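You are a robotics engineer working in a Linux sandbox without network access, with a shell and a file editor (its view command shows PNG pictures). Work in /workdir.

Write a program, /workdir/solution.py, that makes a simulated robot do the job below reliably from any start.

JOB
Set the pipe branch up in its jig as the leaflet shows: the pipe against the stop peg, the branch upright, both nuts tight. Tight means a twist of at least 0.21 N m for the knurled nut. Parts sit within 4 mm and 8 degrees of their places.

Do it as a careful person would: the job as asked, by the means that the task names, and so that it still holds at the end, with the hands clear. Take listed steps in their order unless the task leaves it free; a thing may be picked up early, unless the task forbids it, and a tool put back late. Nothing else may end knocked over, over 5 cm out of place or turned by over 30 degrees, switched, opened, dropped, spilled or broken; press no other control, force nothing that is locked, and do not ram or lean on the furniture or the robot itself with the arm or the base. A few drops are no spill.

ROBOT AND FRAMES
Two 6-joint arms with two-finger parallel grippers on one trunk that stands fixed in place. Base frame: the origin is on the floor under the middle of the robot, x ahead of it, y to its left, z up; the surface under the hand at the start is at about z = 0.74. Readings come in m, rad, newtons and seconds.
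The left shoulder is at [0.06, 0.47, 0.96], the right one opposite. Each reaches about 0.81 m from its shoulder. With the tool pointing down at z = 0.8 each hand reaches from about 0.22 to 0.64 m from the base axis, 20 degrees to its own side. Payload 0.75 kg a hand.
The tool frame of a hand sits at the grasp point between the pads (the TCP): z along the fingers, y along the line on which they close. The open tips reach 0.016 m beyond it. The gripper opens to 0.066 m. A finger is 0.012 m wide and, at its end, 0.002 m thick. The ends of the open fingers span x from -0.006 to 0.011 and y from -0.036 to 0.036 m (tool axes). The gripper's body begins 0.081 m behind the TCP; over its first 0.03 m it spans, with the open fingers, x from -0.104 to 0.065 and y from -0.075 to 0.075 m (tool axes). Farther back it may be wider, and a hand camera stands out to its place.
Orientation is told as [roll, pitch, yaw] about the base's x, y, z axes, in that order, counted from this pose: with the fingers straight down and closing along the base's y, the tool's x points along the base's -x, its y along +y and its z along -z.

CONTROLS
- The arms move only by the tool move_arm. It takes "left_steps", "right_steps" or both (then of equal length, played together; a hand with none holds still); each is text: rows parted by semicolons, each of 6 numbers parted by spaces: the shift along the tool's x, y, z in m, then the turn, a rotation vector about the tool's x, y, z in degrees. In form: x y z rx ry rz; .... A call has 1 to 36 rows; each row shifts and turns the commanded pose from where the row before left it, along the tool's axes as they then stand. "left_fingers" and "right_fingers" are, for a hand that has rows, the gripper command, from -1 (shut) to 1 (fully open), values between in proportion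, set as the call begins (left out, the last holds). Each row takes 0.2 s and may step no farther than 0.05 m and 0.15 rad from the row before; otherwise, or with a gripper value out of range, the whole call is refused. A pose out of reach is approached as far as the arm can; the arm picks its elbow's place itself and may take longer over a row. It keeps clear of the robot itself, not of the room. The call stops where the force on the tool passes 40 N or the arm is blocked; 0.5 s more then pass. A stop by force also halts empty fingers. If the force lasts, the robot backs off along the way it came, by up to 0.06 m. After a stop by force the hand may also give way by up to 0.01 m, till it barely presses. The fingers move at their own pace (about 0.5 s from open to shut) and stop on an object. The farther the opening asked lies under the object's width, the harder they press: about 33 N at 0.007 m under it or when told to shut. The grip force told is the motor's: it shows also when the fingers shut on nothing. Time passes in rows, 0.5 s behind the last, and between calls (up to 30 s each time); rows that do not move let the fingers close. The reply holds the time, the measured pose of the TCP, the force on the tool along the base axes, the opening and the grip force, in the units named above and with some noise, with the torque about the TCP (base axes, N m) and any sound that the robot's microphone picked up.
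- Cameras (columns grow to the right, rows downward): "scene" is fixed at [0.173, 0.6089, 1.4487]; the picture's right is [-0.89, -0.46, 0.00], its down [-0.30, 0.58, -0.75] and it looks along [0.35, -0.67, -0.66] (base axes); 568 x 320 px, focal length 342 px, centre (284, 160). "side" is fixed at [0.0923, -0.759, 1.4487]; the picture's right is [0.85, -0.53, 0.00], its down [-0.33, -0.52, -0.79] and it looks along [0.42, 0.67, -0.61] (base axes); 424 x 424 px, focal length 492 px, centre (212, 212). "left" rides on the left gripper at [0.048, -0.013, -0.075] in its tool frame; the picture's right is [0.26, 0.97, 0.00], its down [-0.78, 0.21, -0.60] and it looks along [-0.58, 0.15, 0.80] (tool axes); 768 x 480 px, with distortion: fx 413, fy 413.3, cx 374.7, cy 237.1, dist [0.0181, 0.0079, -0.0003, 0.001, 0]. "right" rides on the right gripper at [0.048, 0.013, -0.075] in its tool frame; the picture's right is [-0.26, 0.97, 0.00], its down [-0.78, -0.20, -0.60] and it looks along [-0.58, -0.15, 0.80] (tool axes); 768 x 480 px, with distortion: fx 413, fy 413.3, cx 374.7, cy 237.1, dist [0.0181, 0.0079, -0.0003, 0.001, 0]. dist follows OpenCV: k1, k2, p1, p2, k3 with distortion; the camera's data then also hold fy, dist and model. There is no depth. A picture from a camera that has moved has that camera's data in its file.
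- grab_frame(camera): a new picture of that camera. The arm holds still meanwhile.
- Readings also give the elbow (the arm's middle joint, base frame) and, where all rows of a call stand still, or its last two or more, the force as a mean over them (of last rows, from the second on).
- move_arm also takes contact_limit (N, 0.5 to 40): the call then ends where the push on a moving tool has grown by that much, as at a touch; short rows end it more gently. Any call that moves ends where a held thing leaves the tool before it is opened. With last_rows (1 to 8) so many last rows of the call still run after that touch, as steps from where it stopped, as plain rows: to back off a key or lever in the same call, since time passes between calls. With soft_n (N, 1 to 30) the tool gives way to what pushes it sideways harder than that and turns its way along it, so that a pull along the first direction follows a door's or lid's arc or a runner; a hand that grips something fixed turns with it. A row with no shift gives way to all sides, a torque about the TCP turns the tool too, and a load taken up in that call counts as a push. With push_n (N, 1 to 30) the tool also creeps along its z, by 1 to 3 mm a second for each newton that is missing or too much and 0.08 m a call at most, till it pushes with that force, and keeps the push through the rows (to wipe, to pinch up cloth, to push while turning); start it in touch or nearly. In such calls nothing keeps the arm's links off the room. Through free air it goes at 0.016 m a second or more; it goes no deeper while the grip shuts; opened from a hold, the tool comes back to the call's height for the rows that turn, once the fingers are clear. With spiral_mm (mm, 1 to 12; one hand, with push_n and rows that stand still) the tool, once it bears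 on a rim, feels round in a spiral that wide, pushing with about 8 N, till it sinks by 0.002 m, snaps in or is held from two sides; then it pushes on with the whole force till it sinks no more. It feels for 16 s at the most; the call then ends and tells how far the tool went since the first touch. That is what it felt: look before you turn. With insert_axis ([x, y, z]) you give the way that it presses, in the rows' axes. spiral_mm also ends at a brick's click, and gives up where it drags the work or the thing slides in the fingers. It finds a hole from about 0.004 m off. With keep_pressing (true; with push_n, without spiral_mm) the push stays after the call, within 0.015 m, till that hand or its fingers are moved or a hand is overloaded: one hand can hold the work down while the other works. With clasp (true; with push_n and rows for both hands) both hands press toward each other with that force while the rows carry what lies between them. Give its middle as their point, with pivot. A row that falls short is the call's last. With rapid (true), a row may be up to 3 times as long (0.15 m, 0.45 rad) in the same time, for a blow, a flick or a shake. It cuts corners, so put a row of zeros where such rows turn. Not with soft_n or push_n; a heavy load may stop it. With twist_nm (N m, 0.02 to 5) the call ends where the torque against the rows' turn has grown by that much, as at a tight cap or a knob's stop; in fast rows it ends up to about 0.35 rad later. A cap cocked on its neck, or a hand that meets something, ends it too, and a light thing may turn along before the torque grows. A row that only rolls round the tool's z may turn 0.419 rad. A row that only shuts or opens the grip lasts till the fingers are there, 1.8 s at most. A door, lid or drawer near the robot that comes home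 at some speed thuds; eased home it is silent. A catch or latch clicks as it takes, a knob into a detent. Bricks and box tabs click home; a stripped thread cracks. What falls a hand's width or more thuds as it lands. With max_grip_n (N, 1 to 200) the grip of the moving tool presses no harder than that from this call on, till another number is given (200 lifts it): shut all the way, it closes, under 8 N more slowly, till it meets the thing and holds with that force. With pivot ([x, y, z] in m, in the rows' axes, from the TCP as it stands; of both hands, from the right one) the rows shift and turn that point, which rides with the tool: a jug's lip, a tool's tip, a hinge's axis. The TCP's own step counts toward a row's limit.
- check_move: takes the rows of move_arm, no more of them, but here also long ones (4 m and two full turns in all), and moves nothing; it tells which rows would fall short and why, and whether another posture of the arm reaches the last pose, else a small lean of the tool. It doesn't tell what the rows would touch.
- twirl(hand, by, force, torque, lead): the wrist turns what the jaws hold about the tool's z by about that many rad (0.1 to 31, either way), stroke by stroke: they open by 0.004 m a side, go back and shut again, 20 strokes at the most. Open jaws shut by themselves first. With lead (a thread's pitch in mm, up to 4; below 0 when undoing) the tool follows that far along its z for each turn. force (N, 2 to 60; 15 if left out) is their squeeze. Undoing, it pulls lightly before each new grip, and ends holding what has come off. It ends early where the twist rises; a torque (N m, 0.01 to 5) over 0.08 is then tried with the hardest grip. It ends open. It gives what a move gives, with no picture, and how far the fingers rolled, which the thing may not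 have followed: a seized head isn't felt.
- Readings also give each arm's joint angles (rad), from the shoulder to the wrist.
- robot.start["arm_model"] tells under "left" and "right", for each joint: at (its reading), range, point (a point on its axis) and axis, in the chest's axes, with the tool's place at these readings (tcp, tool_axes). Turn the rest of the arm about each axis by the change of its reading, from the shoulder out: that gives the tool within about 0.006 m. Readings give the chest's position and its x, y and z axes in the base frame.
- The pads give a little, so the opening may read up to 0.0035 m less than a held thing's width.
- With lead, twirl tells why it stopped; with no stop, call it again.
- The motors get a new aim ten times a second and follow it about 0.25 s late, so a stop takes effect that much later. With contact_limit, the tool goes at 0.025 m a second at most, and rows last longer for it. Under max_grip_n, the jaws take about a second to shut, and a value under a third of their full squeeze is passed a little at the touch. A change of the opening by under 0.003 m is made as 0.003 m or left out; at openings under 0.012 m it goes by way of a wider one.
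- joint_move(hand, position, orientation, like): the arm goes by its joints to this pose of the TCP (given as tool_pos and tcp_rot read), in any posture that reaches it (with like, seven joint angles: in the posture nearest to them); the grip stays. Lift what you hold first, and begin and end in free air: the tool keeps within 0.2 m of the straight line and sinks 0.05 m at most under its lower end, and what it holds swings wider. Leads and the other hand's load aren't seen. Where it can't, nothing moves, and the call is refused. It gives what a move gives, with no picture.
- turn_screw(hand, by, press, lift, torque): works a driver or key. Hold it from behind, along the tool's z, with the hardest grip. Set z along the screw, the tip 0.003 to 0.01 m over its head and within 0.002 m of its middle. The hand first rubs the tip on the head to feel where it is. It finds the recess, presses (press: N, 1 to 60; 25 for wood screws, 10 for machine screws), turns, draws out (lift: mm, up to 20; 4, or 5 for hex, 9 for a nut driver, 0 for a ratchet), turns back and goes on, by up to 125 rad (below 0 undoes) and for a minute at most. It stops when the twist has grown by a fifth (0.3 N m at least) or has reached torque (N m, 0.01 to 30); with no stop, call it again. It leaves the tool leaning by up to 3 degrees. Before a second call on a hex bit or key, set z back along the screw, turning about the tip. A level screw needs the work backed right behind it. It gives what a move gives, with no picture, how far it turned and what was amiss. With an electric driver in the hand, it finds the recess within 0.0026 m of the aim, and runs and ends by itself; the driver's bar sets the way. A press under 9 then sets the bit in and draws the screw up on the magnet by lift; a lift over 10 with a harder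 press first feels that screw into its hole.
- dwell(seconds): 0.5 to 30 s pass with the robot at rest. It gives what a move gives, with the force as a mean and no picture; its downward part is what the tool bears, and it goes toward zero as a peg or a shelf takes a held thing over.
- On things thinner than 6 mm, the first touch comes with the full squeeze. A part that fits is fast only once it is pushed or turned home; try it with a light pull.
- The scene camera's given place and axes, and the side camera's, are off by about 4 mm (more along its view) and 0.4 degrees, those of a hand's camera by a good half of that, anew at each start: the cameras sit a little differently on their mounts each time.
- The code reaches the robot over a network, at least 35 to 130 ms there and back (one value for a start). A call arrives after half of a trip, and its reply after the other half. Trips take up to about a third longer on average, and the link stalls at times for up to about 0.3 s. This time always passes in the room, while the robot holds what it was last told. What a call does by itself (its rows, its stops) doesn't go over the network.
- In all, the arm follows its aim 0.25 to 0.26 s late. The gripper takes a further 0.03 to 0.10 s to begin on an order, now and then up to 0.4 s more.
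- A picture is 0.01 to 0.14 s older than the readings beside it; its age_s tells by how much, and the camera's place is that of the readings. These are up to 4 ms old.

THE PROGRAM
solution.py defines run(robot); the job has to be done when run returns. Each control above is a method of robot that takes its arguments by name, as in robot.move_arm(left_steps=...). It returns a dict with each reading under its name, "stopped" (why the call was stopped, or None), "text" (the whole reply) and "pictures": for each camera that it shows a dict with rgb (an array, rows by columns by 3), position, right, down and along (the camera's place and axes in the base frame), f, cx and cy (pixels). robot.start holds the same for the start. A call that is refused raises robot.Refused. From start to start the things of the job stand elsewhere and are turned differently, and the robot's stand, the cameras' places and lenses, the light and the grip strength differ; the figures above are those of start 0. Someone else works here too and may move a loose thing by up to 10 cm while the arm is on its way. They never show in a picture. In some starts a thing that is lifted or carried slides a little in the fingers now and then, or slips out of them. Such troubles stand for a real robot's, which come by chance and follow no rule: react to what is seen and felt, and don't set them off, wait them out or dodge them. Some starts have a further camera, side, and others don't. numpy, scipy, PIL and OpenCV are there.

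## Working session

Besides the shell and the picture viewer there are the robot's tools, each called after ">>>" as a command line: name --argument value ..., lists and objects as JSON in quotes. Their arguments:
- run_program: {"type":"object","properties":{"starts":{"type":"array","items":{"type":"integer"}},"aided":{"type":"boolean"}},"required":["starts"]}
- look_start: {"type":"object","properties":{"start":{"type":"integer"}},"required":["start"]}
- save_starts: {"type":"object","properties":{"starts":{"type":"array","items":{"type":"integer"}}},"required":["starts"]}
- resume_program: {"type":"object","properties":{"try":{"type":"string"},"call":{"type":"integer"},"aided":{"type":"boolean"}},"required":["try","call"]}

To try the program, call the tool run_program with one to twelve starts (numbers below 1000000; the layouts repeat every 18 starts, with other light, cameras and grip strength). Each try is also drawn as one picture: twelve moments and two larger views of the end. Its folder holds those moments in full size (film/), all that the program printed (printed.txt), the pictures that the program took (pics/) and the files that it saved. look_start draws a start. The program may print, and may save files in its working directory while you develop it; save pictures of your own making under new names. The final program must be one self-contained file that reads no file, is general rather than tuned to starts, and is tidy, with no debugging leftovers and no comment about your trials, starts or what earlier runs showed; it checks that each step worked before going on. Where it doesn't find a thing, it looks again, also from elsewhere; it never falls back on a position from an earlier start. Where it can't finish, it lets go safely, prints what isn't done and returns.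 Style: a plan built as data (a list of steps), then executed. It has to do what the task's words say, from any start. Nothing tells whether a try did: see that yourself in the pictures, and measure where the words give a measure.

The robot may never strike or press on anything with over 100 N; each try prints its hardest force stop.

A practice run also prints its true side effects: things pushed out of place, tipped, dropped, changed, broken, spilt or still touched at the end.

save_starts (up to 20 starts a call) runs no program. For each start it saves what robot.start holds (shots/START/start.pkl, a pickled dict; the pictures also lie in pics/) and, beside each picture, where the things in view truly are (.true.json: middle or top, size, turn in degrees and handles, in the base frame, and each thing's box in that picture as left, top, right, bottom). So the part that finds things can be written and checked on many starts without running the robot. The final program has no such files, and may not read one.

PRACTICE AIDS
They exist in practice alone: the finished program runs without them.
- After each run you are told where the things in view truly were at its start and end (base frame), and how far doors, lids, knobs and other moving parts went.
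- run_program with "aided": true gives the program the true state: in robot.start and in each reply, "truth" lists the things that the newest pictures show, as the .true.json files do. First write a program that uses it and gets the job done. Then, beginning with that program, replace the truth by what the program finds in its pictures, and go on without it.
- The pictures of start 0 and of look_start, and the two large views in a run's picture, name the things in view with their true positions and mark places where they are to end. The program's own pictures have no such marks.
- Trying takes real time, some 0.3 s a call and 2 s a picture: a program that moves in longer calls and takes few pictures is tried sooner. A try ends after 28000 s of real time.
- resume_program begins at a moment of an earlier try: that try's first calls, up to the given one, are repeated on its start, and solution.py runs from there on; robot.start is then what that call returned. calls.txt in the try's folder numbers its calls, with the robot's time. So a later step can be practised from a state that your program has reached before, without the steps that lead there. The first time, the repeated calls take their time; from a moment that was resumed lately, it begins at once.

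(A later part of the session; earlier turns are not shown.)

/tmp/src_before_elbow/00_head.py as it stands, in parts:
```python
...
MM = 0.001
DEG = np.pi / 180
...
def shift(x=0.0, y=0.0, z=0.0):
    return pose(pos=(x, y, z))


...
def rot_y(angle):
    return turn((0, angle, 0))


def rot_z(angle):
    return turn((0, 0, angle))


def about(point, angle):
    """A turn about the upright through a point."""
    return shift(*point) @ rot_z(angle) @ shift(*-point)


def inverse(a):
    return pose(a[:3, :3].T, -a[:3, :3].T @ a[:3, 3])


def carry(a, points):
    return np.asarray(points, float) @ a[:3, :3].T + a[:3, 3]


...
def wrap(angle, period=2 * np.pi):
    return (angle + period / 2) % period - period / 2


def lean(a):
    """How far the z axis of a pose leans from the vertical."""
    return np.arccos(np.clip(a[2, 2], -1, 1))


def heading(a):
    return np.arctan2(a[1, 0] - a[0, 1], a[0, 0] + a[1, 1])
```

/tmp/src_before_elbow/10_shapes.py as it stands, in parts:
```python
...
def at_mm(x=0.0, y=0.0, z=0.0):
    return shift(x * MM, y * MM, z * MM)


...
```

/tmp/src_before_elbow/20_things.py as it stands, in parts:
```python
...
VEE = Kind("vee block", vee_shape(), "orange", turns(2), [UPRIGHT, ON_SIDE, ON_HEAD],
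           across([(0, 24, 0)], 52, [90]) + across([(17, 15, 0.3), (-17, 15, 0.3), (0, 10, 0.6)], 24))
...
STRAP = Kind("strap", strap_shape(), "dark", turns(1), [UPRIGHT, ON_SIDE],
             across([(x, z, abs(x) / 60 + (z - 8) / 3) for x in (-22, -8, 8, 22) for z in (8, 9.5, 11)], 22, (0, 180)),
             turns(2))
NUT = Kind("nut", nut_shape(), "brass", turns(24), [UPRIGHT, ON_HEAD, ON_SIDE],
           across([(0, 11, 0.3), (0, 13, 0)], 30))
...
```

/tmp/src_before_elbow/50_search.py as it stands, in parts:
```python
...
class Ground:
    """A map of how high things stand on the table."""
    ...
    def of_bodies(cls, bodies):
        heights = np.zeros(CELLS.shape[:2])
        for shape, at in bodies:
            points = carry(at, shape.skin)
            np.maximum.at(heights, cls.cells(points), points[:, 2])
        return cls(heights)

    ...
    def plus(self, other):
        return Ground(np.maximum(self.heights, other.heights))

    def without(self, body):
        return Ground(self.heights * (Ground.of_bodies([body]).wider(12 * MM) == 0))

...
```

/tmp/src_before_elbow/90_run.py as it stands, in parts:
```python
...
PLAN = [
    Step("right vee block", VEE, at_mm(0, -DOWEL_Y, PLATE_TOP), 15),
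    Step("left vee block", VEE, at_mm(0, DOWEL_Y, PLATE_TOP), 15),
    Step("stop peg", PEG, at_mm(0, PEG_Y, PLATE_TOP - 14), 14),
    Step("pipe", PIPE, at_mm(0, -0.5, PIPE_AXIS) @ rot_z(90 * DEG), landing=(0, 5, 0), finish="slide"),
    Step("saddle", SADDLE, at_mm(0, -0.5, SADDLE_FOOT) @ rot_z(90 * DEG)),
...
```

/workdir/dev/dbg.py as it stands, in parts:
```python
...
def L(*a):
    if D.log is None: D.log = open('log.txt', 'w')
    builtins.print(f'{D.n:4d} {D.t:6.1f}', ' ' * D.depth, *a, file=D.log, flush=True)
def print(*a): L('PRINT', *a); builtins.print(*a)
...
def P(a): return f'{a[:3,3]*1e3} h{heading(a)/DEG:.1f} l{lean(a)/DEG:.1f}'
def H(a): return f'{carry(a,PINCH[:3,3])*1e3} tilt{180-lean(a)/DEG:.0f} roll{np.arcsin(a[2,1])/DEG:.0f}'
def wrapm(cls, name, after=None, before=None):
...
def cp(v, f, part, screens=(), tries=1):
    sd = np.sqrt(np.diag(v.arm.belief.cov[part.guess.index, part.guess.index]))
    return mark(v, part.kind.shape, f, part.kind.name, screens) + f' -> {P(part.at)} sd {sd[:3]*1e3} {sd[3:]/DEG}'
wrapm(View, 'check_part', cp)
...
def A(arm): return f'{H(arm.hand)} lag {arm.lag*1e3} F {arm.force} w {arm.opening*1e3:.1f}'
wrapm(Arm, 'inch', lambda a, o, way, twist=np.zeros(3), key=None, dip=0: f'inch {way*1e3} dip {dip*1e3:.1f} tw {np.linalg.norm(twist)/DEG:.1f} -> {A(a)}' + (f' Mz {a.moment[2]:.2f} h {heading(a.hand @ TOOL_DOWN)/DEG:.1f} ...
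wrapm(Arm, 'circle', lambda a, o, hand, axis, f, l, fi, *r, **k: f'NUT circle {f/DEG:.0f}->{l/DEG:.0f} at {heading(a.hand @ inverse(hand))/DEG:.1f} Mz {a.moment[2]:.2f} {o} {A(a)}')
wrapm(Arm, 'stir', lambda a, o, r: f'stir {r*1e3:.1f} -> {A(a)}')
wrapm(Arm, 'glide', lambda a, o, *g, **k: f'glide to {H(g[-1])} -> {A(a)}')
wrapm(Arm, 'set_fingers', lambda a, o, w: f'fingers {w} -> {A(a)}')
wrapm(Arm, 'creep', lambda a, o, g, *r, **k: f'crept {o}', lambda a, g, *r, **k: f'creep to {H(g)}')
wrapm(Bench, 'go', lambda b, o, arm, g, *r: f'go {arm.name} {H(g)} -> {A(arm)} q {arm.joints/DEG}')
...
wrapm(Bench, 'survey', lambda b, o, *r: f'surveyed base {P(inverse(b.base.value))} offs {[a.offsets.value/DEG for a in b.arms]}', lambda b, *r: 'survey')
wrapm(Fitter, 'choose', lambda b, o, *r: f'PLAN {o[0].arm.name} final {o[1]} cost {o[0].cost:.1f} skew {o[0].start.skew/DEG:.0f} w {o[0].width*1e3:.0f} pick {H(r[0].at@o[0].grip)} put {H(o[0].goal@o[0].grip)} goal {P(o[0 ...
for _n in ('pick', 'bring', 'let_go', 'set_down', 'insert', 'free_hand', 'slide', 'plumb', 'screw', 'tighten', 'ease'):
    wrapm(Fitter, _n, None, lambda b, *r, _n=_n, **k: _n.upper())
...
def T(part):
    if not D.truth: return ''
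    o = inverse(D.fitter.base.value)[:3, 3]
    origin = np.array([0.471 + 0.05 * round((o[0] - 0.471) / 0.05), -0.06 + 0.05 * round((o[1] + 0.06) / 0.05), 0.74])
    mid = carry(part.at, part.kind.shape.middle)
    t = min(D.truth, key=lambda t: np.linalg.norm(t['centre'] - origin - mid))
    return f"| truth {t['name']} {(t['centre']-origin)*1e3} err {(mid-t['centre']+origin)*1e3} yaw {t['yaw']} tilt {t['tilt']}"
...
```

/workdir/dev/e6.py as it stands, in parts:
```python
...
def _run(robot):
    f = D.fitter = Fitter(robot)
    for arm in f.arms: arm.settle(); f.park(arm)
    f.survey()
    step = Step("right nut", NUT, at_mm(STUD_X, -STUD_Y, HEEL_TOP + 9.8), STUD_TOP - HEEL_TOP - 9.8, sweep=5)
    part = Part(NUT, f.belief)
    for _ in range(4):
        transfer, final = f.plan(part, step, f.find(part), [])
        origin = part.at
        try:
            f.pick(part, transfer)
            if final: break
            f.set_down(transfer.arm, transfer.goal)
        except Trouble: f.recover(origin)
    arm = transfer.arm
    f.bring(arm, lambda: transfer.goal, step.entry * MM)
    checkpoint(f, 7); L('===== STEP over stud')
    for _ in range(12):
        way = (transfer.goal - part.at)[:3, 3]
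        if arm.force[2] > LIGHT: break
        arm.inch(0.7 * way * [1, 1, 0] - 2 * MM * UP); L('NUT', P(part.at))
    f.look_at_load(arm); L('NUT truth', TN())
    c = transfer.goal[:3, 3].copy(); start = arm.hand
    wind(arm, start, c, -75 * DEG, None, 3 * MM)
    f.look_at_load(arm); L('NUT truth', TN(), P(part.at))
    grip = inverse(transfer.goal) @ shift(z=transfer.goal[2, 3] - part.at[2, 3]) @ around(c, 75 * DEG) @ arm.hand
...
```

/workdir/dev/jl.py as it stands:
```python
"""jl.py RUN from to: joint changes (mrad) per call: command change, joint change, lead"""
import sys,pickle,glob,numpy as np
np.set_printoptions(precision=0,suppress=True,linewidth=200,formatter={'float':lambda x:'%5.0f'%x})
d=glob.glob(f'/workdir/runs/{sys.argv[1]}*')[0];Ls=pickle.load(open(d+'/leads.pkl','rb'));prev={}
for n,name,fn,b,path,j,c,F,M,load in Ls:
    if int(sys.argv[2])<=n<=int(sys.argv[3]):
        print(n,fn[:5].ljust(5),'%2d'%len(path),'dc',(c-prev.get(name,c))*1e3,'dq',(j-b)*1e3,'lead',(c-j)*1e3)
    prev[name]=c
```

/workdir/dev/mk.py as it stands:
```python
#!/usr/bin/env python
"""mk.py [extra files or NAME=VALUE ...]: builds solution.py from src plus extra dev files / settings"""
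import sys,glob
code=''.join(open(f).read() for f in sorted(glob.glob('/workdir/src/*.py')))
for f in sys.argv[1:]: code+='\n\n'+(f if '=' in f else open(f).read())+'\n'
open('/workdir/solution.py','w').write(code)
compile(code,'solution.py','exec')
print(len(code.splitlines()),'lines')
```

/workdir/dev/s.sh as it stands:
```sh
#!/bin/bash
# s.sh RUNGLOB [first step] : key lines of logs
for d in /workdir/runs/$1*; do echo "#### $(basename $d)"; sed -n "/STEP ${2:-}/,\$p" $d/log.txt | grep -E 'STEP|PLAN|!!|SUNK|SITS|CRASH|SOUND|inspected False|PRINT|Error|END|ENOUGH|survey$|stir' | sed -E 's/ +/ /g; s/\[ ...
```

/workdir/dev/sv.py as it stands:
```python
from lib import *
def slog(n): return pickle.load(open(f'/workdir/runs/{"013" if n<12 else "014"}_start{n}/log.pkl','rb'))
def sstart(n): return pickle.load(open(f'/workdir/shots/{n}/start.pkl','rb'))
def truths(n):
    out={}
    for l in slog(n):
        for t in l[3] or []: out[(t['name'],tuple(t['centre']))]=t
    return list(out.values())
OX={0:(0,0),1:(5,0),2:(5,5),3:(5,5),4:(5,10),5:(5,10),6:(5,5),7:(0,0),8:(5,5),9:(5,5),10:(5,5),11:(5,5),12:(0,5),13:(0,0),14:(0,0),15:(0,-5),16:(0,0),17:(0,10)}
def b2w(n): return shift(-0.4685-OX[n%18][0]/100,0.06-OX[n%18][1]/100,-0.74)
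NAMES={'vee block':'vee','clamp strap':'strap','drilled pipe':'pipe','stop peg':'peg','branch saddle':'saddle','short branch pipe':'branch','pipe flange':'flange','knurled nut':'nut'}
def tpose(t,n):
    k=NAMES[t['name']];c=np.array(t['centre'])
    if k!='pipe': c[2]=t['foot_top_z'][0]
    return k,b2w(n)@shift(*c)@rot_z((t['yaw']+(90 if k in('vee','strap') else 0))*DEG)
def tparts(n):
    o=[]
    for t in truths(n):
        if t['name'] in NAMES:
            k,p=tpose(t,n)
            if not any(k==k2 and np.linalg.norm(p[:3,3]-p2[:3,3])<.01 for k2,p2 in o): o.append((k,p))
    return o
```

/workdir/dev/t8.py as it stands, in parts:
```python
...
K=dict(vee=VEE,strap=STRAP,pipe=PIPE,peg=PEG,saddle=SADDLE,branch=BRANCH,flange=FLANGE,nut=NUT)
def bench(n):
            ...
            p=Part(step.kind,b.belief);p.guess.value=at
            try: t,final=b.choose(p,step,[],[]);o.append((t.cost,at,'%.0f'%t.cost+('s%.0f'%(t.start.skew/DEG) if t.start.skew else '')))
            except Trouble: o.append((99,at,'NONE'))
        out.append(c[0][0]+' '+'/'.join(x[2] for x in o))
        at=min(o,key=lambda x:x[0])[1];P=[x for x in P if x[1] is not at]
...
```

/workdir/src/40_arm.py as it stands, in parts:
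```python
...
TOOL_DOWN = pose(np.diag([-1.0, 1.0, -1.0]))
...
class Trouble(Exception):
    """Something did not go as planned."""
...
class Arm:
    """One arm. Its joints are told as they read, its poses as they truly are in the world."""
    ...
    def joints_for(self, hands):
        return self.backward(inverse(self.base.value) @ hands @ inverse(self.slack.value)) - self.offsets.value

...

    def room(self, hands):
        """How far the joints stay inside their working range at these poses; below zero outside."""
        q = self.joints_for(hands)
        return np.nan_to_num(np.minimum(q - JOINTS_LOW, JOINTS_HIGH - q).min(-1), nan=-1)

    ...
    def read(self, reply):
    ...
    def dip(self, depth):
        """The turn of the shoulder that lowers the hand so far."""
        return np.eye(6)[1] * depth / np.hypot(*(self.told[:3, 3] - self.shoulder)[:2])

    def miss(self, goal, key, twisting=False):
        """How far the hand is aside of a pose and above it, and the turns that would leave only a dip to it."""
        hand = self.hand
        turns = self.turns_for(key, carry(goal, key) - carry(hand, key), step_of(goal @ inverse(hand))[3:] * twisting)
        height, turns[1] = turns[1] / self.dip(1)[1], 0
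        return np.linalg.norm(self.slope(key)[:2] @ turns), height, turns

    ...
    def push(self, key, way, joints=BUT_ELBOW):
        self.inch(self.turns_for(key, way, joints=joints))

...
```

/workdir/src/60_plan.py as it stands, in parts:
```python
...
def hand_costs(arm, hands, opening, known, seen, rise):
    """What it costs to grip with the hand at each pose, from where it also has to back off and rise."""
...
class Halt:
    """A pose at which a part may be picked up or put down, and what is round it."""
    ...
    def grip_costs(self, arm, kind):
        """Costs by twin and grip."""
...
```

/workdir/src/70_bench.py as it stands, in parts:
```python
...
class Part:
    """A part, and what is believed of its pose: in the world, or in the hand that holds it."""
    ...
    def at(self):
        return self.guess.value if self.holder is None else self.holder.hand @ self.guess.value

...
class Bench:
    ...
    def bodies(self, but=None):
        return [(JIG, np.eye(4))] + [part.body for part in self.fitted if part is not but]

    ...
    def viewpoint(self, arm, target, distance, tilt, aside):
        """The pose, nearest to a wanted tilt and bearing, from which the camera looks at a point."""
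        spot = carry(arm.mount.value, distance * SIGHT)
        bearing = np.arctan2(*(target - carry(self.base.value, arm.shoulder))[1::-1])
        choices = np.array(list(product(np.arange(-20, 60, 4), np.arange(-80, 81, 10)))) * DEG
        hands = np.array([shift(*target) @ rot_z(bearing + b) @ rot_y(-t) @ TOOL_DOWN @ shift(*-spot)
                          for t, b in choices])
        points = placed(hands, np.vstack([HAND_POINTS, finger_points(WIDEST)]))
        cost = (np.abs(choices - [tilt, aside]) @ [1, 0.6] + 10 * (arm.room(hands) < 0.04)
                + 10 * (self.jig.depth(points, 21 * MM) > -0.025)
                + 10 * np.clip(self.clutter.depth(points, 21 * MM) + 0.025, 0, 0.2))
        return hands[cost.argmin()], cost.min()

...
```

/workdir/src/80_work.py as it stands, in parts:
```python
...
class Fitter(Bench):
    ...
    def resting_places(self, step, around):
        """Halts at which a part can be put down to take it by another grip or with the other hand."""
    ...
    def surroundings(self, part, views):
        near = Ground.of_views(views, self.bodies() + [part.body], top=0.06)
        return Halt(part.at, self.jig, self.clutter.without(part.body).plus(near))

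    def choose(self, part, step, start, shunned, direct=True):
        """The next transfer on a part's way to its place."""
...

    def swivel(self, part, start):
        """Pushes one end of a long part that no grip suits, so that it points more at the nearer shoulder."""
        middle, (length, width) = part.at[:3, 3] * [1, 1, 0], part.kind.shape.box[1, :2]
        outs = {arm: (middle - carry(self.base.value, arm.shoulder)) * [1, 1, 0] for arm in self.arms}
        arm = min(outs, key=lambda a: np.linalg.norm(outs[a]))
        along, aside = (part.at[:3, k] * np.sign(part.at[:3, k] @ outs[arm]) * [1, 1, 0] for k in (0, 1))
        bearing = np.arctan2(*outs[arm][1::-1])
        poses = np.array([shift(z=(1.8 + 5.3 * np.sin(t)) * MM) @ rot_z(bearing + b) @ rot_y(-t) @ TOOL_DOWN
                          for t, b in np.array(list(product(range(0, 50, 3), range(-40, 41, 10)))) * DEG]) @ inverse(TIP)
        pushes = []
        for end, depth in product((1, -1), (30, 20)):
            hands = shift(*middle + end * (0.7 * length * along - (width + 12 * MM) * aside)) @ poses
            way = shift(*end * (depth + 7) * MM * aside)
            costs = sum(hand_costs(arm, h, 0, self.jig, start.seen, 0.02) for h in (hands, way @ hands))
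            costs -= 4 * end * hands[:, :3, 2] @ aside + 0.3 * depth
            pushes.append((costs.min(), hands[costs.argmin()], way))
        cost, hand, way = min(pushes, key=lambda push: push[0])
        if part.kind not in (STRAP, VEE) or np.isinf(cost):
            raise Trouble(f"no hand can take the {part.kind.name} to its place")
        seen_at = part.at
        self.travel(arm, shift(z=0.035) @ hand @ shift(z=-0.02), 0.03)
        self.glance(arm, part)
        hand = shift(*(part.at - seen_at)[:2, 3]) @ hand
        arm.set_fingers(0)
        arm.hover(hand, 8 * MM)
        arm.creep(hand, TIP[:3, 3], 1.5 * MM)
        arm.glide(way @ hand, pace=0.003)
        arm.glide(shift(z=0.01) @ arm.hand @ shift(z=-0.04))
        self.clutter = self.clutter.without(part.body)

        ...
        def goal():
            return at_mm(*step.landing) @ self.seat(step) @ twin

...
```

```bash
cd /workdir; python - <<'E'
def sub(path, a, b, count=1):
    s=open(path).read(); assert a in s, (path, a); open(path,'w').write(s.replace(a,b,count))
def cut(path, start, end, new):
    s=open(path).read(); i=s.index(start); j=s.index(end,i) if end else len(s); open(path,'w').write(s[:i]+new+s[j:])
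p='src/80_work.py'
# split the swivel into planning and doing
cut(p,"    def swivel(","        seen_at = part.at",'''    def swivel(self, part, start):
        """Pushes one end of a long part that no grip suits, so that it points more at the nearer shoulder."""
        arm = min(self.arms, key=lambda a: np.linalg.norm(a.outwards(part.at[:3, 3])))
        cost, hand, way = best_push(arm, part.kind, start)
        if part.kind not in (STRAP, VEE) or np.isinf(cost):
            raise Trouble(f"no hand can take the {part.kind.name} to its place")
''')
sub(p,"        seen_at = part.at\n","")
sub(p,"(part.at - seen_at)","(part.at - start.at)")
open('src/60_plan.py','a').write('''

def best_push(arm, kind, start):
    """The cost, the first pose of the shut hand and the shift of a push that turns a long part outwards."""
    out, (length, width) = arm.outwards(start.at[:3, 3]), kind.shape.box[1, :2]
    along, aside = (start.at[:3, k] * np.sign(start.at[:3, k] @ out) * [1, 1, 0] for k in (0, 1))
    poses = np.array([at_mm(z=1.8 + 5.3 * np.sin(t)) @ rot_z(np.arctan2(out[1], out[0]) + b) @ rot_y(-t) @ TOOL_DOWN
                      for t, b in np.array(list(product(range(0, 50, 3), range(-40, 41, 10)))) * DEG]) @ inverse(TIP)
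    pushes = []
    for end, depth in product((1, -1), (30, 20)):
        hands = shift(*start.at[:3, 3] * [1, 1, 0] + end * (0.7 * length * along - (width + 12 * MM) * aside)) @ poses
        way = shift(*end * (depth + 7) * MM * aside)
        costs = sum(hand_costs(arm, h, 0, start.known, start.seen, 0.02) for h in (hands, way @ hands))
        costs -= 4 * end * hands[:, :3, 2] @ aside + 0.3 * depth
        pushes.append((costs.min(), hands[costs.argmin()], way))
    return min(pushes, key=lambda push: push[0])
''')
sub('src/40_arm.py',"    def room(self",'''    def outwards(self, point):
        """The level way from the shoulder to a point of the world."""
        return (point - carry(self.base.value, self.shoulder)) * [1, 1, 0]

    def room(self''')
sub('src/70_bench.py',"bearing = np.arctan2(*(target - carry(self.base.value, arm.shoulder))[1::-1])","bearing = np.arctan2(*arm.outwards(target)[1::-1])")
p='dev/t8.py'
cut(p,"            try: t,final","        out.append(c[0][0]","""            txt=''
            for _ in range(4):
                start=b.surroundings(p,[]);t=b.choose(p,step,start,[])
                if t or step.kind is not STRAP: break
                arm=min(b.arms,key=lambda a:np.linalg.norm(a.outwards(p.at[:3,3])));cost,hand,way=best_push(arm,step.kind,start)
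                out_=arm.outwards(p.at[:3,3]);rel=wrap(heading(p.at)-np.arctan2(out_[1],out_[0]),np.pi)
                txt+='(r%.3f rel%.0f push%.0f tilt%.0f c%.0f)'%(np.linalg.norm(out_),rel/DEG,np.linalg.norm(way[:3,3])*1e3,180-lean(hand)/DEG,cost)
                if np.isinf(cost): break
                tip=carry(inverse(p.at),carry(hand,TIP[:3,3]));b.clutter=b.clutter.without(p.body)
                p.guess.value=about(carry(p.at,(-np.sign(tip[0])*.0236,0,0)),-np.sign(rel)*np.arctan((np.linalg.norm(way[:3,3])-.007)/.056))@p.at
            o.append((t.cost,at,txt+'%.0f'%t.cost) if t else (99,at,txt+'NONE'))
""")
p='dev/dbg.py'
cut(p,"wrapm(Arm, 'inch'","wrapm(Arm, 'circle'","""def I(v): return ' '.join('%.0f' % x for x in v * 1e3)
_inch = Arm.inch
def inch(a, turns):
    q = a.joints; _inch(a, turns); L(f'inch ({I(turns)})>({I(a.joints - q)}) {A(a)}')
Arm.inch = inch
wrapm(Arm, 'hover', lambda a, o, g, h: f'hover {h*1e3:.0f} over {H(g)} -> {A(a)} miss {I(a.joints_for(g) - a.dip(h) - a.joints)}')
""")
sub(p,"lambda a, o, r: f'stir","lambda a, o, k, r: f'stir")
sub(p,"lambda a, o, g, *r, **k: f'crept {o}', lambda a, g, *r, **k: f'creep to {H(g)}')","lambda a, o, g, key, *r, **k: 'crept %.1f %.1f' % tuple(1e3 * x for x in a.miss(g, key)[:2]))")
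cut(p,"wrapm(Fitter, 'choose'","for _n in","""wrapm(Fitter, 'choose', lambda b, o, *r: f'PLAN {o.arm.name} {"final" if o.final else "relay"} c{o.cost:.1f} w{o.width*1e3:.0f} {H(r[0].at@o.grip)} > {H(o.goal@o.grip)} goal {P(o.goal)}' if o else 'PLAN none')
""")
sub(p,"'screw', 'tighten', 'ease')","'screw', 'swivel')")
sub(p,"+ f' -> {P(part.at)} sd {sd[:3]*1e3} {sd[3:]/DEG}'","+ f' -> {P(part.at)} sd {sd[:3]*1e3} {sd[3:]/DEG}' + (T(part) if part.kind is NUT else '')")
E
cd dev; export OMP_NUM_THREADS=1; python t8.py 4 8 10 7 1
```

```text
4 []  vee 2/1  vee 8  peg 4  pipe 3  saddle 0  strap (r0.657 rel-85 push37 tilt39 c-8)(r0.668 rel-57 push37 tilt39 c-7)(r0.676 rel-29 push37 tilt30 c-7)(r0.673 rel-0 push37 tilt27 c-8)NONE/(r0.667 rel57 push37 tilt39 c-7)12  strap (r0.657 rel-85 push37 tilt39 c-8)(r0.668 rel-57 push37 tilt39 c-7)(r0.676 rel-29 push37 tilt30 c-7)(r0.673 rel-0 push37 tilt27 c-8)NONE  nut 8/8  nut 1  branch 2  flange 1
8 []  vee 1/1  vee 7  peg 5  pipe 4  saddle 1  strap 2/(r0.710 rel75 push27 tilt45 c-3)(r0.717 rel55 push37 tilt42 c-2)6  strap (r0.710 rel75 push27 tilt45 c-3)(r0.717 rel55 push37 tilt42 c-2)14  nut 1/7  nut 2  branch 1  flange 2
10 []  vee 0/1  vee 6  peg 5  pipe 2  saddle 1  strap (r0.625 rel84 push37 tilt27 c-10)11/10  strap (r0.625 rel84 push37 tilt27 c-10)11  nut 1/6  nut 2  branch 2  flange 1
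7 ['branch pipe']  vee 0/6  vee 11  peg 5  pipe 4  saddle 2  strap 1/1  strap 5  nut 0/5  nut 2  branch NONE  flange 4
1 []  vee 0/1  vee 7  peg 5  pipe 1  saddle 0  strap 10/1  strap 13  nut 1/1  nut 4  branch 3  flange 5
```

```bash
cd /workdir/dev; export OMP_NUM_THREADS=1; python - <<'E'
from t8 import *
b,P=bench(4)
for k,at in P:
    if k=='strap':
        print(at[:3,3]*1e3,heading(at)/DEG,lean(at)/DEG)
        for a in (0,30,60,90):
            h=Halt(at@rot_z(a*DEG),b.jig,b.clutter.without((STRAP.shape,at)));print(a,h.grip_costs(b.arms[0],STRAP).min(),end='; ')
        arm=b.arms[0];o=arm.outwards(at[:3,3]);print(np.arctan2(o[1],o[0])/DEG)
E
```

```text
[ 196.87 -483.11   -1.62] 97.68849108048123 0.17640692146302714
0 inf; 30 inf; 60 2.5543410427146145; 90 1.9975776718844318; 2.2399574414210015
[ 129.21 -196.07   -0.89] 84.70841937993542 0.5292142950980673
0 inf; 30 inf; 60 inf; 90 2.4257033828614727; 27.973810657565945
```

```bash
cd /workdir/dev; export OMP_NUM_THREADS=1; python - <<'E'
from t8 import *
b,P=bench(4)
at=[a for k,a in P if k=='strap'][0]@rot_z(85*DEG)
step=PLAN[5]
for s in PLAN[:5]:
    p=Part(s.kind,b.belief);p.guess.value=s.place;b.fitted.append(p)
    c=[a for k,a in P if K[k] is s.kind]
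    for a in c: b.clutter=b.clutter.without((s.kind.shape,a))
b.jig=Ground.of_bodies(b.bodies())
start=Halt(at,b.jig,b.clutter.without((STRAP.shape,at)))
R=b.resting_places(step,start.seen);print(len(R),[(h.at[:3,3]*1e3).round() for h in R][::6])
end=Halt(step.place,b.jig,b.clutter,.063)
t=np.array([start.grip_costs(a,STRAP) for a in b.arms]);e=np.array([end.grip_costs(a,STRAP) for a in b.arms])
print(np.isfinite(t).sum((1,2)),np.isfinite(e).sum((1,2)))
for h in R[:12]:
    g=np.array([h.grip_costs(a,STRAP) for a in b.arms]);print(round(heading(h.at)/DEG),np.isfinite(g+t).sum((1,2)),np.isfinite(g+e).sum((1,2)),end=' ; ')
E
```

```text
72 [array([-160.,  -60.,    0.]), array([-160.,  -60.,    0.]), array([-160.,  -55.,   11.]), array([-160.,  -65.,   11.]), array([-200., -160.,    0.]), array([-200., -160.,    0.]), array([-200., -155.,   11.]), array([-200., -165.,   11.]), array([-240.,  140.,    0.]), array([-240.,  140.,    0.]), array([-240.,  145.,   11.]), array([-240.,  135.,   11.])]
[1 0] [51 17]
0 [1 0] [15  3] ; 30 [0 0] [15  0] ; 60 [0 0] [1 0] ; 90 [0 0] [15  0] ; 120 [1 0] [13  0] ; 150 [1 0] [4 0] ; 180 [1 0] [0 0] ; -150 [1 0] [0 0] ; -120 [1 0] [0 1] ; -90 [1 0] [0 3] ; -60 [1 0] [0 0] ; -30 [1 0] [15  3] ; 
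```

```bash
cd /workdir; python - <<'E'
def sub(path, a, b, count=1):
    s=open(path).read(); assert a in s, (path, a); open(path,'w').write(s.replace(a,b,count))
p='src/80_work.py'
sub(p,"""        return Halt(part.at, self.jig, self.clutter.without(part.body).plus(near))
""","""        sunk = min(carry(part.at, part.kind.shape.skin)[:, 2].min(), 0)
        return Halt(shift(z=-sunk) @ part.at, self.jig, self.clutter.without(part.body).plus(near))
""")
E
cat > dev/ed.py <<'E'
def sub(path, a, b, count=1):
    path='/workdir/'+path;s=open(path).read(); assert a in s, (path, a); open(path,'w').write(s.replace(a,b,count))
def cut(path, start, end, new):
    path='/workdir/'+path;s=open(path).read(); i=s.index(start); j=s.index(end,i) if end else len(s); open(path,'w').write(s[:i]+new+s[j:])
E
cd dev; export OMP_NUM_THREADS=1; python t8.py 4 ; cd ..; python dev/mk.py dev/dbg.py BUDGET=330
```

```text
4 []  vee 2/1  vee 8  peg 4  pipe 3  saddle 0  strap (r0.657 rel-85 push37 tilt39 c-8)(r0.668 rel-57 push37 tilt39 c-7)12/(r0.667 rel57 push37 tilt39 c-7)4  strap (r0.657 rel-85 push37 tilt39 c-8)(r0.668 rel-57 push37 tilt39 c-7)10  nut 8/8  nut 1  branch 2  flange 1
2207 lines
```

>>> run_program --starts '[0,2,4,7,8,12,15]' --aided true

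```text
start 0: the program ran to its end; ended at 1571 s after 817 calls; force stops 0; side effects: none; picture: runs/028_start0/film.png
truly, at the start (base frame, m): vee block middle [0.588, -0.186, 0.757], turned 160.0 degrees; clamp strap middle [0.525, -0.308, 0.745], turned -27.0 degrees; vee block middle [0.603, -0.404, 0.757], turned 170.0 degrees; clamp strap middle [0.289, -0.27, 0.745], turned -141.0 degrees; drilled pipe middle [0.507, -0.358, 0.771], turned -85.0 degrees; stop peg middle [0.59, 0.288, 0.771], turned -12.0 degrees; branch saddle middle [0.39, -0.118, 0.755], turned -84.0 degrees; short branch pipe middle [0.623, 0.05, 0.77], turned -110.0 degrees; pipe flange middle [0.494, 0.18, 0.749], turned -118.0 degrees; knurled nut middle [0.41, 0.182, 0.748], turned -35.0 degrees; knurled nut middle [0.389, 0.272, 0.748], turned 98.0 degrees
truly, at the end (base frame, m): vee block middle [0.471, 0.038, 0.773], turned 90.0 degrees; clamp strap middle [0.504, 0.001, 0.824], turned -90.0 degrees; vee block middle [0.471, -0.158, 0.773], turned -90.0 degrees; clamp strap middle [0.504, -0.12, 0.824], turned -90.0 degrees; drilled pipe middle [0.471, -0.061, 0.798], turned 90.0 degrees; stop peg middle [0.471, -0.189, 0.773], turned -28.0 degrees; branch saddle middle [0.471, -0.061, 0.826], turned -90.0 degrees; short branch pipe middle [0.471, -0.061, 0.857], turned -110.0 degrees; pipe flange middle [0.471, -0.062, 0.884], turned 180.0 degrees; knurled nut middle [0.507, 0.0, 0.837], turned -78.0 degrees; knurled nut middle [0.507, -0.12, 0.837], turned 72.0 degrees; leaflet middle [0.781, -0.07, 0.873], turned -94.0 degrees; scrap tray middle [0.481, -0.6, 0.754], turned -90.0 degrees

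start 2: the program ran to its end; ended at 1842 s after 974 calls; force stops 0; side effects: none; picture: runs/028_start2/film.png
truly, at the start (base frame, m): vee block middle [0.392, -0.4, 0.757], turned 162.0 degrees; clamp strap middle [0.427, -0.316, 0.745], turned -91.0 degrees; vee block middle [0.566, -0.351, 0.757], turned 152.0 degrees; clamp strap middle [0.576, -0.238, 0.745], turned 92.0 degrees; drilled pipe middle [0.486, -0.325, 0.774], turned -90.0 degrees; stop peg middle [0.608, 0.263, 0.771], turned -173.0 degrees; branch saddle middle [0.409, 0.002, 0.755], turned -28.0 degrees; short branch pipe middle [0.678, 0.207, 0.77], turned 10.0 degrees; pipe flange middle [0.331, 0.214, 0.749], turned 2.0 degrees; knurled nut middle [0.552, 0.238, 0.748], turned 58.0 degrees; knurled nut middle [0.58, 0.338, 0.748], turned 41.0 degrees
truly, at the end (base frame, m): vee block middle [0.521, 0.088, 0.773], turned -90.0 degrees; clamp strap middle [0.555, 0.05, 0.824], turned -90.0 degrees; vee block middle [0.521, -0.108, 0.773], turned 90.0 degrees; clamp strap middle [0.554, -0.071, 0.824], turned -90.0 degrees; drilled pipe middle [0.521, -0.012, 0.798], turned 90.0 degrees; stop peg middle [0.521, -0.14, 0.773], turned 124.0 degrees; branch saddle middle [0.521, -0.012, 0.826], turned -91.0 degrees; short branch pipe middle [0.521, -0.012, 0.857], turned -7.0 degrees; pipe flange middle [0.521, -0.012, 0.884], turned 90.0 degrees; knurled nut middle [0.557, 0.05, 0.837], turned 38.0 degrees; knurled nut middle [0.557, -0.07, 0.837], turned -15.0 degrees; leaflet middle [0.803, -0.057, 0.873], turned -92.0 degrees

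start 4: the program ran to its end; ended at 788 s after 512 calls; force stops 0; side effects: none; picture: runs/028_start4/film.png
truly, at the start (base frame, m): vee block middle [0.721, -0.332, 0.757], turned 16.0 degrees; clamp strap middle [0.715, -0.442, 0.745], turned 7.0 degrees; vee block middle [0.583, -0.326, 0.757], turned -111.0 degrees; clamp strap middle [0.65, -0.156, 0.745], turned -6.0 degrees; drilled pipe middle [0.399, -0.197, 0.761], turned -94.0 degrees; stop peg middle [0.582, 0.249, 0.771], turned 114.0 degrees; branch saddle middle [0.52, 0.267, 0.755], turned -113.0 degrees; short branch pipe middle [0.647, 0.13, 0.77], turned 41.0 degrees; pipe flange middle [0.369, 0.103, 0.749], turned -81.0 degrees; knurled nut middle [0.578, 0.314, 0.748], turned 175.0 degrees; knurled nut middle [0.348, 0.286, 0.748], turned -87.0 degrees; scrap tray middle [0.531, -0.5, 0.754], turned -90.0 degrees
truly, at the end (base frame, m): vee block middle [0.521, 0.138, 0.773], turned 90.0 degrees; clamp strap middle [0.554, 0.1, 0.824], turned -90.0 degrees; vee block middle [0.521, -0.058, 0.773], turned -90.0 degrees; clamp strap middle [0.555, -0.019, 0.824], turned -92.0 degrees; drilled pipe middle [0.521, 0.039, 0.798], turned 90.0 degrees; stop peg middle [0.521, -0.089, 0.773], turned 56.0 degrees; branch saddle middle [0.521, 0.039, 0.826], turned -86.0 degrees; short branch pipe middle [0.647, 0.13, 0.77], turned 41.0 degrees; pipe flange middle [0.369, 0.103, 0.749], turned -81.0 degrees; knurled nut middle [0.578, 0.314, 0.748], turned 175.0 degrees; knurled nut middle [0.348, 0.286, 0.748], turned -87.0 degrees; square tube leg middle [0.515, 0.54, 0.795], turned -90.0 degrees; square tube leg middle [0.605, 0.54, 0.795], turned -90.0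 degrees
crash GiveUp(Trouble('no hand can take the nut to its place'))

start 7: the program ran to its end; ended at 1743 s after 916 calls; force stops 0; side effects: none; picture: runs/028_start7/film.png
truly, at the start (base frame, m): vee block middle [0.338, -0.061, 0.757], turned 12.0 degrees; clamp strap middle [0.517, -0.352, 0.745], turned 87.0 degrees; vee block middle [0.587, -0.27, 0.757], turned 18.0 degrees; clamp strap middle [0.346, -0.4, 0.745], turned 89.0 degrees; drilled pipe middle [0.434, -0.427, 0.767], turned 173.0 degrees; stop peg middle [0.505, 0.195, 0.771], turned 85.0 degrees; branch saddle middle [0.601, 0.098, 0.755], turned 156.0 degrees; short branch pipe middle [0.59, -0.003, 0.77], turned 105.0 degrees; pipe flange middle [0.695, 0.186, 0.749], turned -71.0 degrees; knurled nut middle [0.26, 0.009, 0.748], turned 145.0 degrees; knurled nut middle [0.344, 0.257, 0.748], turned -133.0 degrees; square tube leg middle [0.345, 0.745, 0.795], turned -90.0 degrees; square tube leg middle [0.345, 0.835, 0.795], turned -90.0 degrees; cross rib middle [0.52, 0.616, 0.769], turned 0.0 degrees; short apron middle [0.52, 0.582, 0.769], turned 0.0 degrees; cross rib middle [0.52, 0.548, 0.769], turned 0.0 degrees
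truly, at the end (base frame, m): vee block middle [0.471, 0.038, 0.773], turned 90.0 degrees; clamp strap middle [0.505, -0.12, 0.824], turned -90.0 degrees; vee block middle [0.471, -0.158, 0.773], turned 90.0 degrees; clamp strap middle [0.505, 0.0, 0.824], turned -90.0 degrees; drilled pipe middle [0.471, -0.061, 0.798], turned -90.0 degrees; stop peg middle [0.471, -0.189, 0.773], turned 82.0 degrees; branch saddle middle [0.471, -0.061, 0.826], turned 90.0 degrees; short branch pipe middle [0.472, -0.062, 0.857], turned 90.0 degrees; pipe flange middle [0.472, -0.061, 0.884], turned -90.0 degrees; knurled nut middle [0.507, -0.12, 0.837], turned 140.0 degrees; knurled nut middle [0.507, 0.0, 0.837], turned 165.0 degrees; leaflet middle [0.741, -0.175, 0.873], turned -90.0 degrees; scrap tray middle [0.481, -0.6, 0.754], turned -90.0 degrees

start 8: the program ran to its end; ended at 1654 s after 868 calls; force stops 0; side effects: pj nut1 is still touched; picture: runs/028_start8/film.png
truly, at the start (base frame, m): vee block middle [0.682, -0.307, 0.757], turned -173.0 degrees; clamp strap middle [0.341, -0.168, 0.745], turned -88.0 degrees; vee block middle [0.348, -0.049, 0.757], turned 145.0 degrees; clamp strap middle [0.755, -0.335, 0.745], turned -5.0 degrees; drilled pipe middle [0.495, -0.364, 0.764], turned 19.0 degrees; stop peg middle [0.546, 0.215, 0.771], turned -43.0 degrees; branch saddle middle [0.397, 0.226, 0.755], turned -29.0 degrees; short branch pipe middle [0.505, 0.281, 0.77], turned 56.0 degrees; pipe flange middle [0.575, 0.373, 0.749], turned 116.0 degrees; knurled nut middle [0.327, 0.066, 0.748], turned -97.0 degrees; knurled nut middle [0.49, 0.36, 0.748], turned 43.0 degrees
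truly, at the end (base frame, m): vee block middle [0.521, -0.108, 0.773], turned -90.0 degrees; clamp strap middle [0.555, 0.05, 0.824], turned -90.0 degrees; vee block middle [0.521, 0.088, 0.773], turned 90.0 degrees; clamp strap middle [0.555, -0.07, 0.824], turned -90.0 degrees; drilled pipe middle [0.521, -0.011, 0.798], turned -90.0 degrees; stop peg middle [0.521, -0.139, 0.773], turned -42.0 degrees; branch saddle middle [0.521, -0.012, 0.826], turned -88.0 degrees; short branch pipe middle [0.505, 0.281, 0.77], turned 56.0 degrees; pipe flange middle [0.575, 0.373, 0.749], turned 116.0 degrees; knurled nut middle [0.557, -0.07, 0.837], turned -112.0 degrees; knurled nut middle [0.557, 0.05, 0.837], turned 124.0 degrees; leaflet middle [0.834, -0.018, 0.873], turned -95.0 degrees; square tube leg middle [0.515, 0.49, 0.795], turned -90.0 degrees; square tube leg middle [0.605, 0.49, 0.795], turned -90.0 degrees
crash RuntimeError('budget')

start 12: the program ran to its end; ended at 451 s after 297 calls; force stops 0; side effects: none; picture: runs/028_start12/film.png
truly, at the start (base frame, m): vee block middle [0.311, -0.097, 0.757], turned 140.0 degrees; clamp strap middle [0.281, -0.233, 0.745], turned 179.0 degrees; vee block middle [0.692, -0.461, 0.757], turned 95.0 degrees; clamp strap middle [0.574, -0.384, 0.745], turned -110.0 degrees; drilled pipe middle [0.529, -0.316, 0.763], turned 176.0 degrees; stop peg middle [0.479, 0.249, 0.771], turned 95.0 degrees; branch saddle middle [0.705, 0.272, 0.755], turned 18.0 degrees; short branch pipe middle [0.527, 0.203, 0.77], turned -25.0 degrees; pipe flange middle [0.468, 0.317, 0.749], turned 35.0 degrees; knurled nut middle [0.362, 0.162, 0.748], turned 105.0 degrees; knurled nut middle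 [0.382, 0.269, 0.748], turned 178.0 degrees
truly, at the end (base frame, m): vee block middle [0.471, 0.088, 0.773], turned 90.0 degrees; clamp strap middle [0.281, -0.233, 0.745], turned 179.0 degrees; vee block middle [0.471, -0.108, 0.773], turned 90.0 degrees; clamp strap middle [0.574, -0.384, 0.745], turned -110.0 degrees; drilled pipe middle [0.529, -0.316, 0.763], turned 176.0 degrees; stop peg middle [0.463, -0.128, 0.78], turned 87.0 degrees; branch saddle middle [0.705, 0.272, 0.755], turned 18.0 degrees; short branch pipe middle [0.527, 0.203, 0.77], turned -25.0 degrees; pipe flange middle [0.468, 0.317, 0.749], turned 35.0 degrees; knurled nut middle [0.362, 0.162, 0.748], turned 105.0 degrees; knurled nut middle [0.382, 0.269, 0.748], turned 178.0 degrees; scrap tray middle [0.481, -0.55, 0.754], turned -90.0 degrees; square tube leg middle [0.465, 0.49, 0.795], turned -90.0 degrees; leaflet middle [0.745, -0.81, 0.873], turned -90.0 degrees; square tube leg middle [0.555, 0.49, 0.795], turned -90.0 degrees; short apron middle [0.52, 0.564, 0.769], turned 0.0 degrees
crash GiveUp('no stop peg is to be seen')

start 15: the program ran to its end; ended at 912 s after 612 calls; force stops 0; side effects: pj saddle is still touched; pj saddle does not stay where it was left; picture: runs/028_start15/film.png
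truly, at the start (base frame, m): vee block middle [0.552, -0.401, 0.757], turned -147.0 degrees; clamp strap middle [0.268, -0.361, 0.745], turned -40.0 degrees; vee block middle [0.593, -0.265, 0.757], turned 162.0 degrees; clamp strap middle [0.635, -0.471, 0.745], turned 168.0 degrees; drilled pipe middle [0.348, -0.403, 0.761], turned 77.0 degrees; stop peg middle [0.507, 0.086, 0.771], turned 106.0 degrees; branch saddle middle [0.339, -0.11, 0.755], turned -175.0 degrees; short branch pipe middle [0.451, 0.086, 0.77], turned -36.0 degrees; pipe flange middle [0.481, 0.165, 0.749], turned 142.0 degrees; knurled nut middle [0.267, -0.006, 0.748], turned -132.0 degrees; knurled nut middle [0.402, 0.134, 0.748], turned -101.0 degrees; square tube leg middle [0.465, 0.39, 0.795], turned -90.0 degrees; scrap tray middle [0.481, -0.65, 0.754], turned -90.0 degrees; square tube leg middle [0.555, 0.39, 0.795], turned -90.0 degrees
truly, at the end (base frame, m): vee block middle [0.471, -0.208, 0.773], turned -90.0 degrees; clamp strap middle [0.268, -0.361, 0.745], turned -40.0 degrees; vee block middle [0.471, -0.012, 0.773], turned 90.0 degrees; clamp strap middle [0.635, -0.471, 0.745], turned 168.0 degrees; drilled pipe middle [0.471, -0.111, 0.798], turned 90.0 degrees; stop peg middle [0.471, -0.239, 0.773], turned -178.0 degrees; branch saddle middle [0.472, -0.11, 0.859], turned -88.0 degrees; short branch pipe middle [0.451, 0.086, 0.77], turned -36.0 degrees; pipe flange middle [0.481, 0.165, 0.749], turned 142.0 degrees; knurled nut middle [0.267, -0.006, 0.748], turned -132.0 degrees; knurled nut middle [0.402, 0.134, 0.748], turned -101.0 degrees; leaflet middle [0.793, -0.117, 0.873], turned -82.0 degrees; square tube leg middle [0.465, 0.39, 0.795],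 turned -90.0 degrees; square tube leg middle [0.345, 0.695, 0.795], turned -90.0 degrees; short apron middle [0.52, 0.464, 0.769], turned 0.0 degrees; cross rib middle [0.52, 0.498, 0.769], turned 0.0 degrees
crash RuntimeError('budget')
```

```bash
cd /workdir; cp -r src /workdir/dev/src_028; for s in 0 2 7; do dev/s.sh 028_start$s | grep -v -E "PLAN" | cut -c1-100 | sed -E 's/ yaw.*tilt/ t/' | tr '\n' ';' | sed -E 's/;[0-9]+ STEP/\n/g'; echo; done
```

```text
#### 028_start0
 0 right vee block;63 SUNK [-0.9 0.6 -0.3] Fz 6.3;68 SITS True [-0.3 -98.3 16.2] h0.1 l0.3 T[0. -98. 33.] t 0
 1 left vee block;103 SUNK [0.9 2. -0.1] Fz 5.6;140 SUNK [0. 0.8 -0.6] Fz 7.8;145 SITS True [-0.4 98.1 15.9] h180.0 l0.3 T[0. 98. 33.] t 0
 2 stop peg;167 SUNK [0. -1.2 -0.7] Fz 8.7;200 SUNK [0.2 0.4 -0.4] Fz 7.7;206 SITS True [-0.2 -128.5 2. ] h-14.9 l0.2 T[0. -129. 33.] t 0
 3 pipe;233 SUNK [0.5 0.6 0.6] Fz 10.9;245 SITS True [0.1 -1.8 58.7] h-89.9 l0.7 T[0. -1. 58.] t 1
 4 saddle;268 !! creep: something is in the way of the right hand;279 SUNK [1.1 1.2 1.4] Fz 7.9;291 !! pick: the saddle is no longer where it was;300 inspected False [-78.9 -56.9 -0.9] h-162.1 l0.4 T[-86. 30. 15.] t 0;329 SUNK [-0.4 1. -0.1] Fz 6.2;334 SITS True [0.3 -0.4 70.5] h90.0 l0.2 T[0. 0. 86.] t 0
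 5 right strap;372 SUNK [-0.7 0.4 0.2] Fz 8.2;377 SITS True [33.9 -60.3 78.7] h-0.2 l1.4 T[33. -60. 84.] t 0
 6 left strap;381 inspected False [-231.6 480.3 0. ] h114.2 l0.0 T[-82. 332. 8.] t 0;384 !! go: the left arm was stopped: out of reach;386 !! go: the left arm was stopped: out of reach;386 inspected False [-231.6 480.3 0. ] h114.2 l0.0 T[-82. 332. 8.] t 0;433 SUNK [0.6 1.7 0.6] Fz 5.8;438 SITS True [33.5 60.6 78.6] h-0.2 l1.9 T[33. 61. 84.] t 0
 7 right nut;464 SUNK [0.3 0.2 1.6] Fz 6.2;493 SUNK [-0.3 -0. 1.1] Fz 7.5;590 SITS True [36.1 -60.4 89.7] h-0.0 l0.6 T[36. -60. 97.] t 0
 8 left nut;625 SUNK [-2.4 -0. 0.4] Fz 8.9;724 SITS True [35.9 60. 89.3] h0.0 l0.2 T[36. 60. 97.] t 0
 9 branch pipe;759 SUNK [0.9 -1.8 -2.2] Fz 6.0;765 SITS True [0.1 -1.4 87.6] h-0.2 l0.8 T[1. -2. 117.] t 1
 10 flange;808 SUNK [0.8 -1.9 -2.1] Fz 6.5;817 SITS True [0.5 -1.8 135.2] h-0.3 l0.5 T[0. -2. 144.] t 0;817 END; 817 1570.6  real 1635 s, cpu 93 s;
#### 028_start2
 0 right vee block;66 SUNK [1.6 -0.2 0.7] Fz 5.6;71 SITS True [-0.1 -97.9 16. ] h-179.8 l0.3 T[0. -98. 33.] t 0
 1 left vee block;94 SUNK [-0.1 0. 0.1] Fz 6.8;129 SUNK [0. -0.2 -0.2] Fz 8.2;134 SITS True [-0.9 97.9 17.1] h0.2 l1.1 T[0. 98. 33.] t 0
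 2 stop peg;161 SUNK [0.6 -0. -1.6] Fz 6.5;193 SUNK [0.2 -1.1 -0.9] Fz 6.3;198 SITS True [-0.3 -128.8 1.9] h-60.2 l0.4 T[0. -129. 33.] t 0
 3 pipe;222 SUNK [0.9 0.6 -0.2] Fz 8.7;236 SITS True [-0.3 -2.2 58.6] h-90.0 l0.2 T[0. -2. 58.] t 0
 4 saddle;262 !! creep: something is in the way of the right hand;274 SUNK [0.8 0.6 0.5] Fz 6.6;306 SUNK [0.5 -0.6 -0.7] Fz 13.5;312 SITS True [0.4 -2. 70.1] h90.0 l0.2 T[0. -2. 86.] t 0
 5 right strap;336 SUNK [0.7 -0.2 0.4] Fz 8.6;378 SUNK [0.8 -0.1 -0.8] Fz 7.8;384 SITS True [33. -60.9 77.7] h0.3 l1.1 T[33. -61. 84.] t 0
 6 left strap;408 SUNK [0.9 0.3 0.5] Fz 8.4;446 SUNK [1. -0.5 -0.1] Fz 7.2;451 SITS True [35.1 59.7 78. ] h0.4 l0.5 T[34. 60. 84.] t 0
 7 right nut;471 SUNK [0.1 -0.9 1.4] Fz 7.5;538 SUNK [3. 1.6 10.8] Fz 10.9;581 SUNK [-2.7 0.8 11.7] Fz 8.7;633 SUNK [0.2 -1.3 1. ] Fz 6.9;732 SITS True [36. -60.3 89.2] h-0.0 l0.2 T[36. -60. 97.] t 0
 8 left nut;782 SUNK [-1.2 -0.2 0.4] Fz 10.0;883 SITS True [35.9 60. 89.2] h0.0 l0.3 T[36. 60. 97.] t 0
 9 branch pipe;919 SUNK [0.4 -0.9 -0.6] Fz 6.1;928 SITS True [-0.9 -0.7 87.6] h-15.4 l0.6 T[0. -2. 117.] t 0
 10 flange;967 SUNK [1.6 -1.5 -1.1] Fz 9.2;974 SITS True [0. -1.8 135. ] h90.1 l0.2 T[0. -2. 144.] t 0;974 END; 974 1842.1  real 1932 s, cpu 92 s;
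#### 028_start7
 9 branch pipe;59 SUNK [2. -1.5 1.2] Fz 6.2
 0 right vee block;90 SUNK [-0.4 -0. -0. ] Fz 8.1;95 SITS True [-0.2 -97.9 16. ] h0.3 l0.3 T[0. -98. 33.] t 0
 1 left vee block;127 SUNK [-0.8 0. -0.3] Fz 6.2;132 SITS True [-0.9 97.9 17.2] h-179.7 l0.9 T[0. 98. 33.] t 0
 2 stop peg;154 SUNK [0.3 0.8 -0.6] Fz 7.7;195 SUNK [-1.4 -2.3 -0.2] Fz 9.6;201 SITS True [-0.2 -128.7 2.8] h0.1 l0.3 T[0. -129. 33.] t 0
 3 pipe;226 SUNK [0. 1.1 -0.2] Fz 12.0;241 SITS True [-0.2 -1.1 58.6] h90.0 l0.9 T[0. -1. 58.] t 1
 4 saddle;268 !! creep: something is in the way of the left hand;283 SUNK [1.6 0.5 -0.5] Fz 5.7;311 !! creep: something is in the way of the left hand;324 SUNK [1.1 0.4 0.2] Fz 5.9;352 SUNK [0.1 -1.3 1. ] Fz 5.8;357 SITS True [0. -2.6 70.2] h-89.9 l1.2 T[0. -2. 86.] t 1
 5 right strap;403 SUNK [0.4 0.4 0.1] Fz 11.7;409 SITS True [33.2 -59.4 78.3] h0.1 l0.5 T[34. -60. 84.] t 0
 6 left strap;443 SUNK [0. 0.3 -0.5] Fz 7.1;448 SITS True [33.9 60.6 79.7] h-0.3 l0.9 T[34. 60. 84.] t 0
 7 right nut;481 SUNK [-0.5 -0.6 1.4] Fz 7.2;579 SITS True [36.1 -60.3 89.7] h-0.0 l0.5 T[36. -60. 97.] t 0
 8 left nut;636 SUNK [1.4 4.6 10.6] Fz 6.8;678 SUNK [0.2 1.7 11.2] Fz 8.1;721 SUNK [-3.1 0.7 -0. ] Fz 7.2;821 SITS True [35.9 60.1 89.3] h0.0 l0.5 T[36. 60. 97.] t 0
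 9 branch pipe;858 SUNK [-0. 0.4 -0.8] Fz 6.7;865 SITS True [-0. -1.4 87.9] h-14.8 l1.1 T[1. -1. 117.] t 1
 10 flange;907 SUNK [1. -2.3 -0.9] Fz 6.6;916 SITS True [1. -1.4 134.9] h-0.1 l0.4 T[1. -1. 144.] t 0;916 END; 916 1742.9  real 1815 s, cpu 88 s;
```

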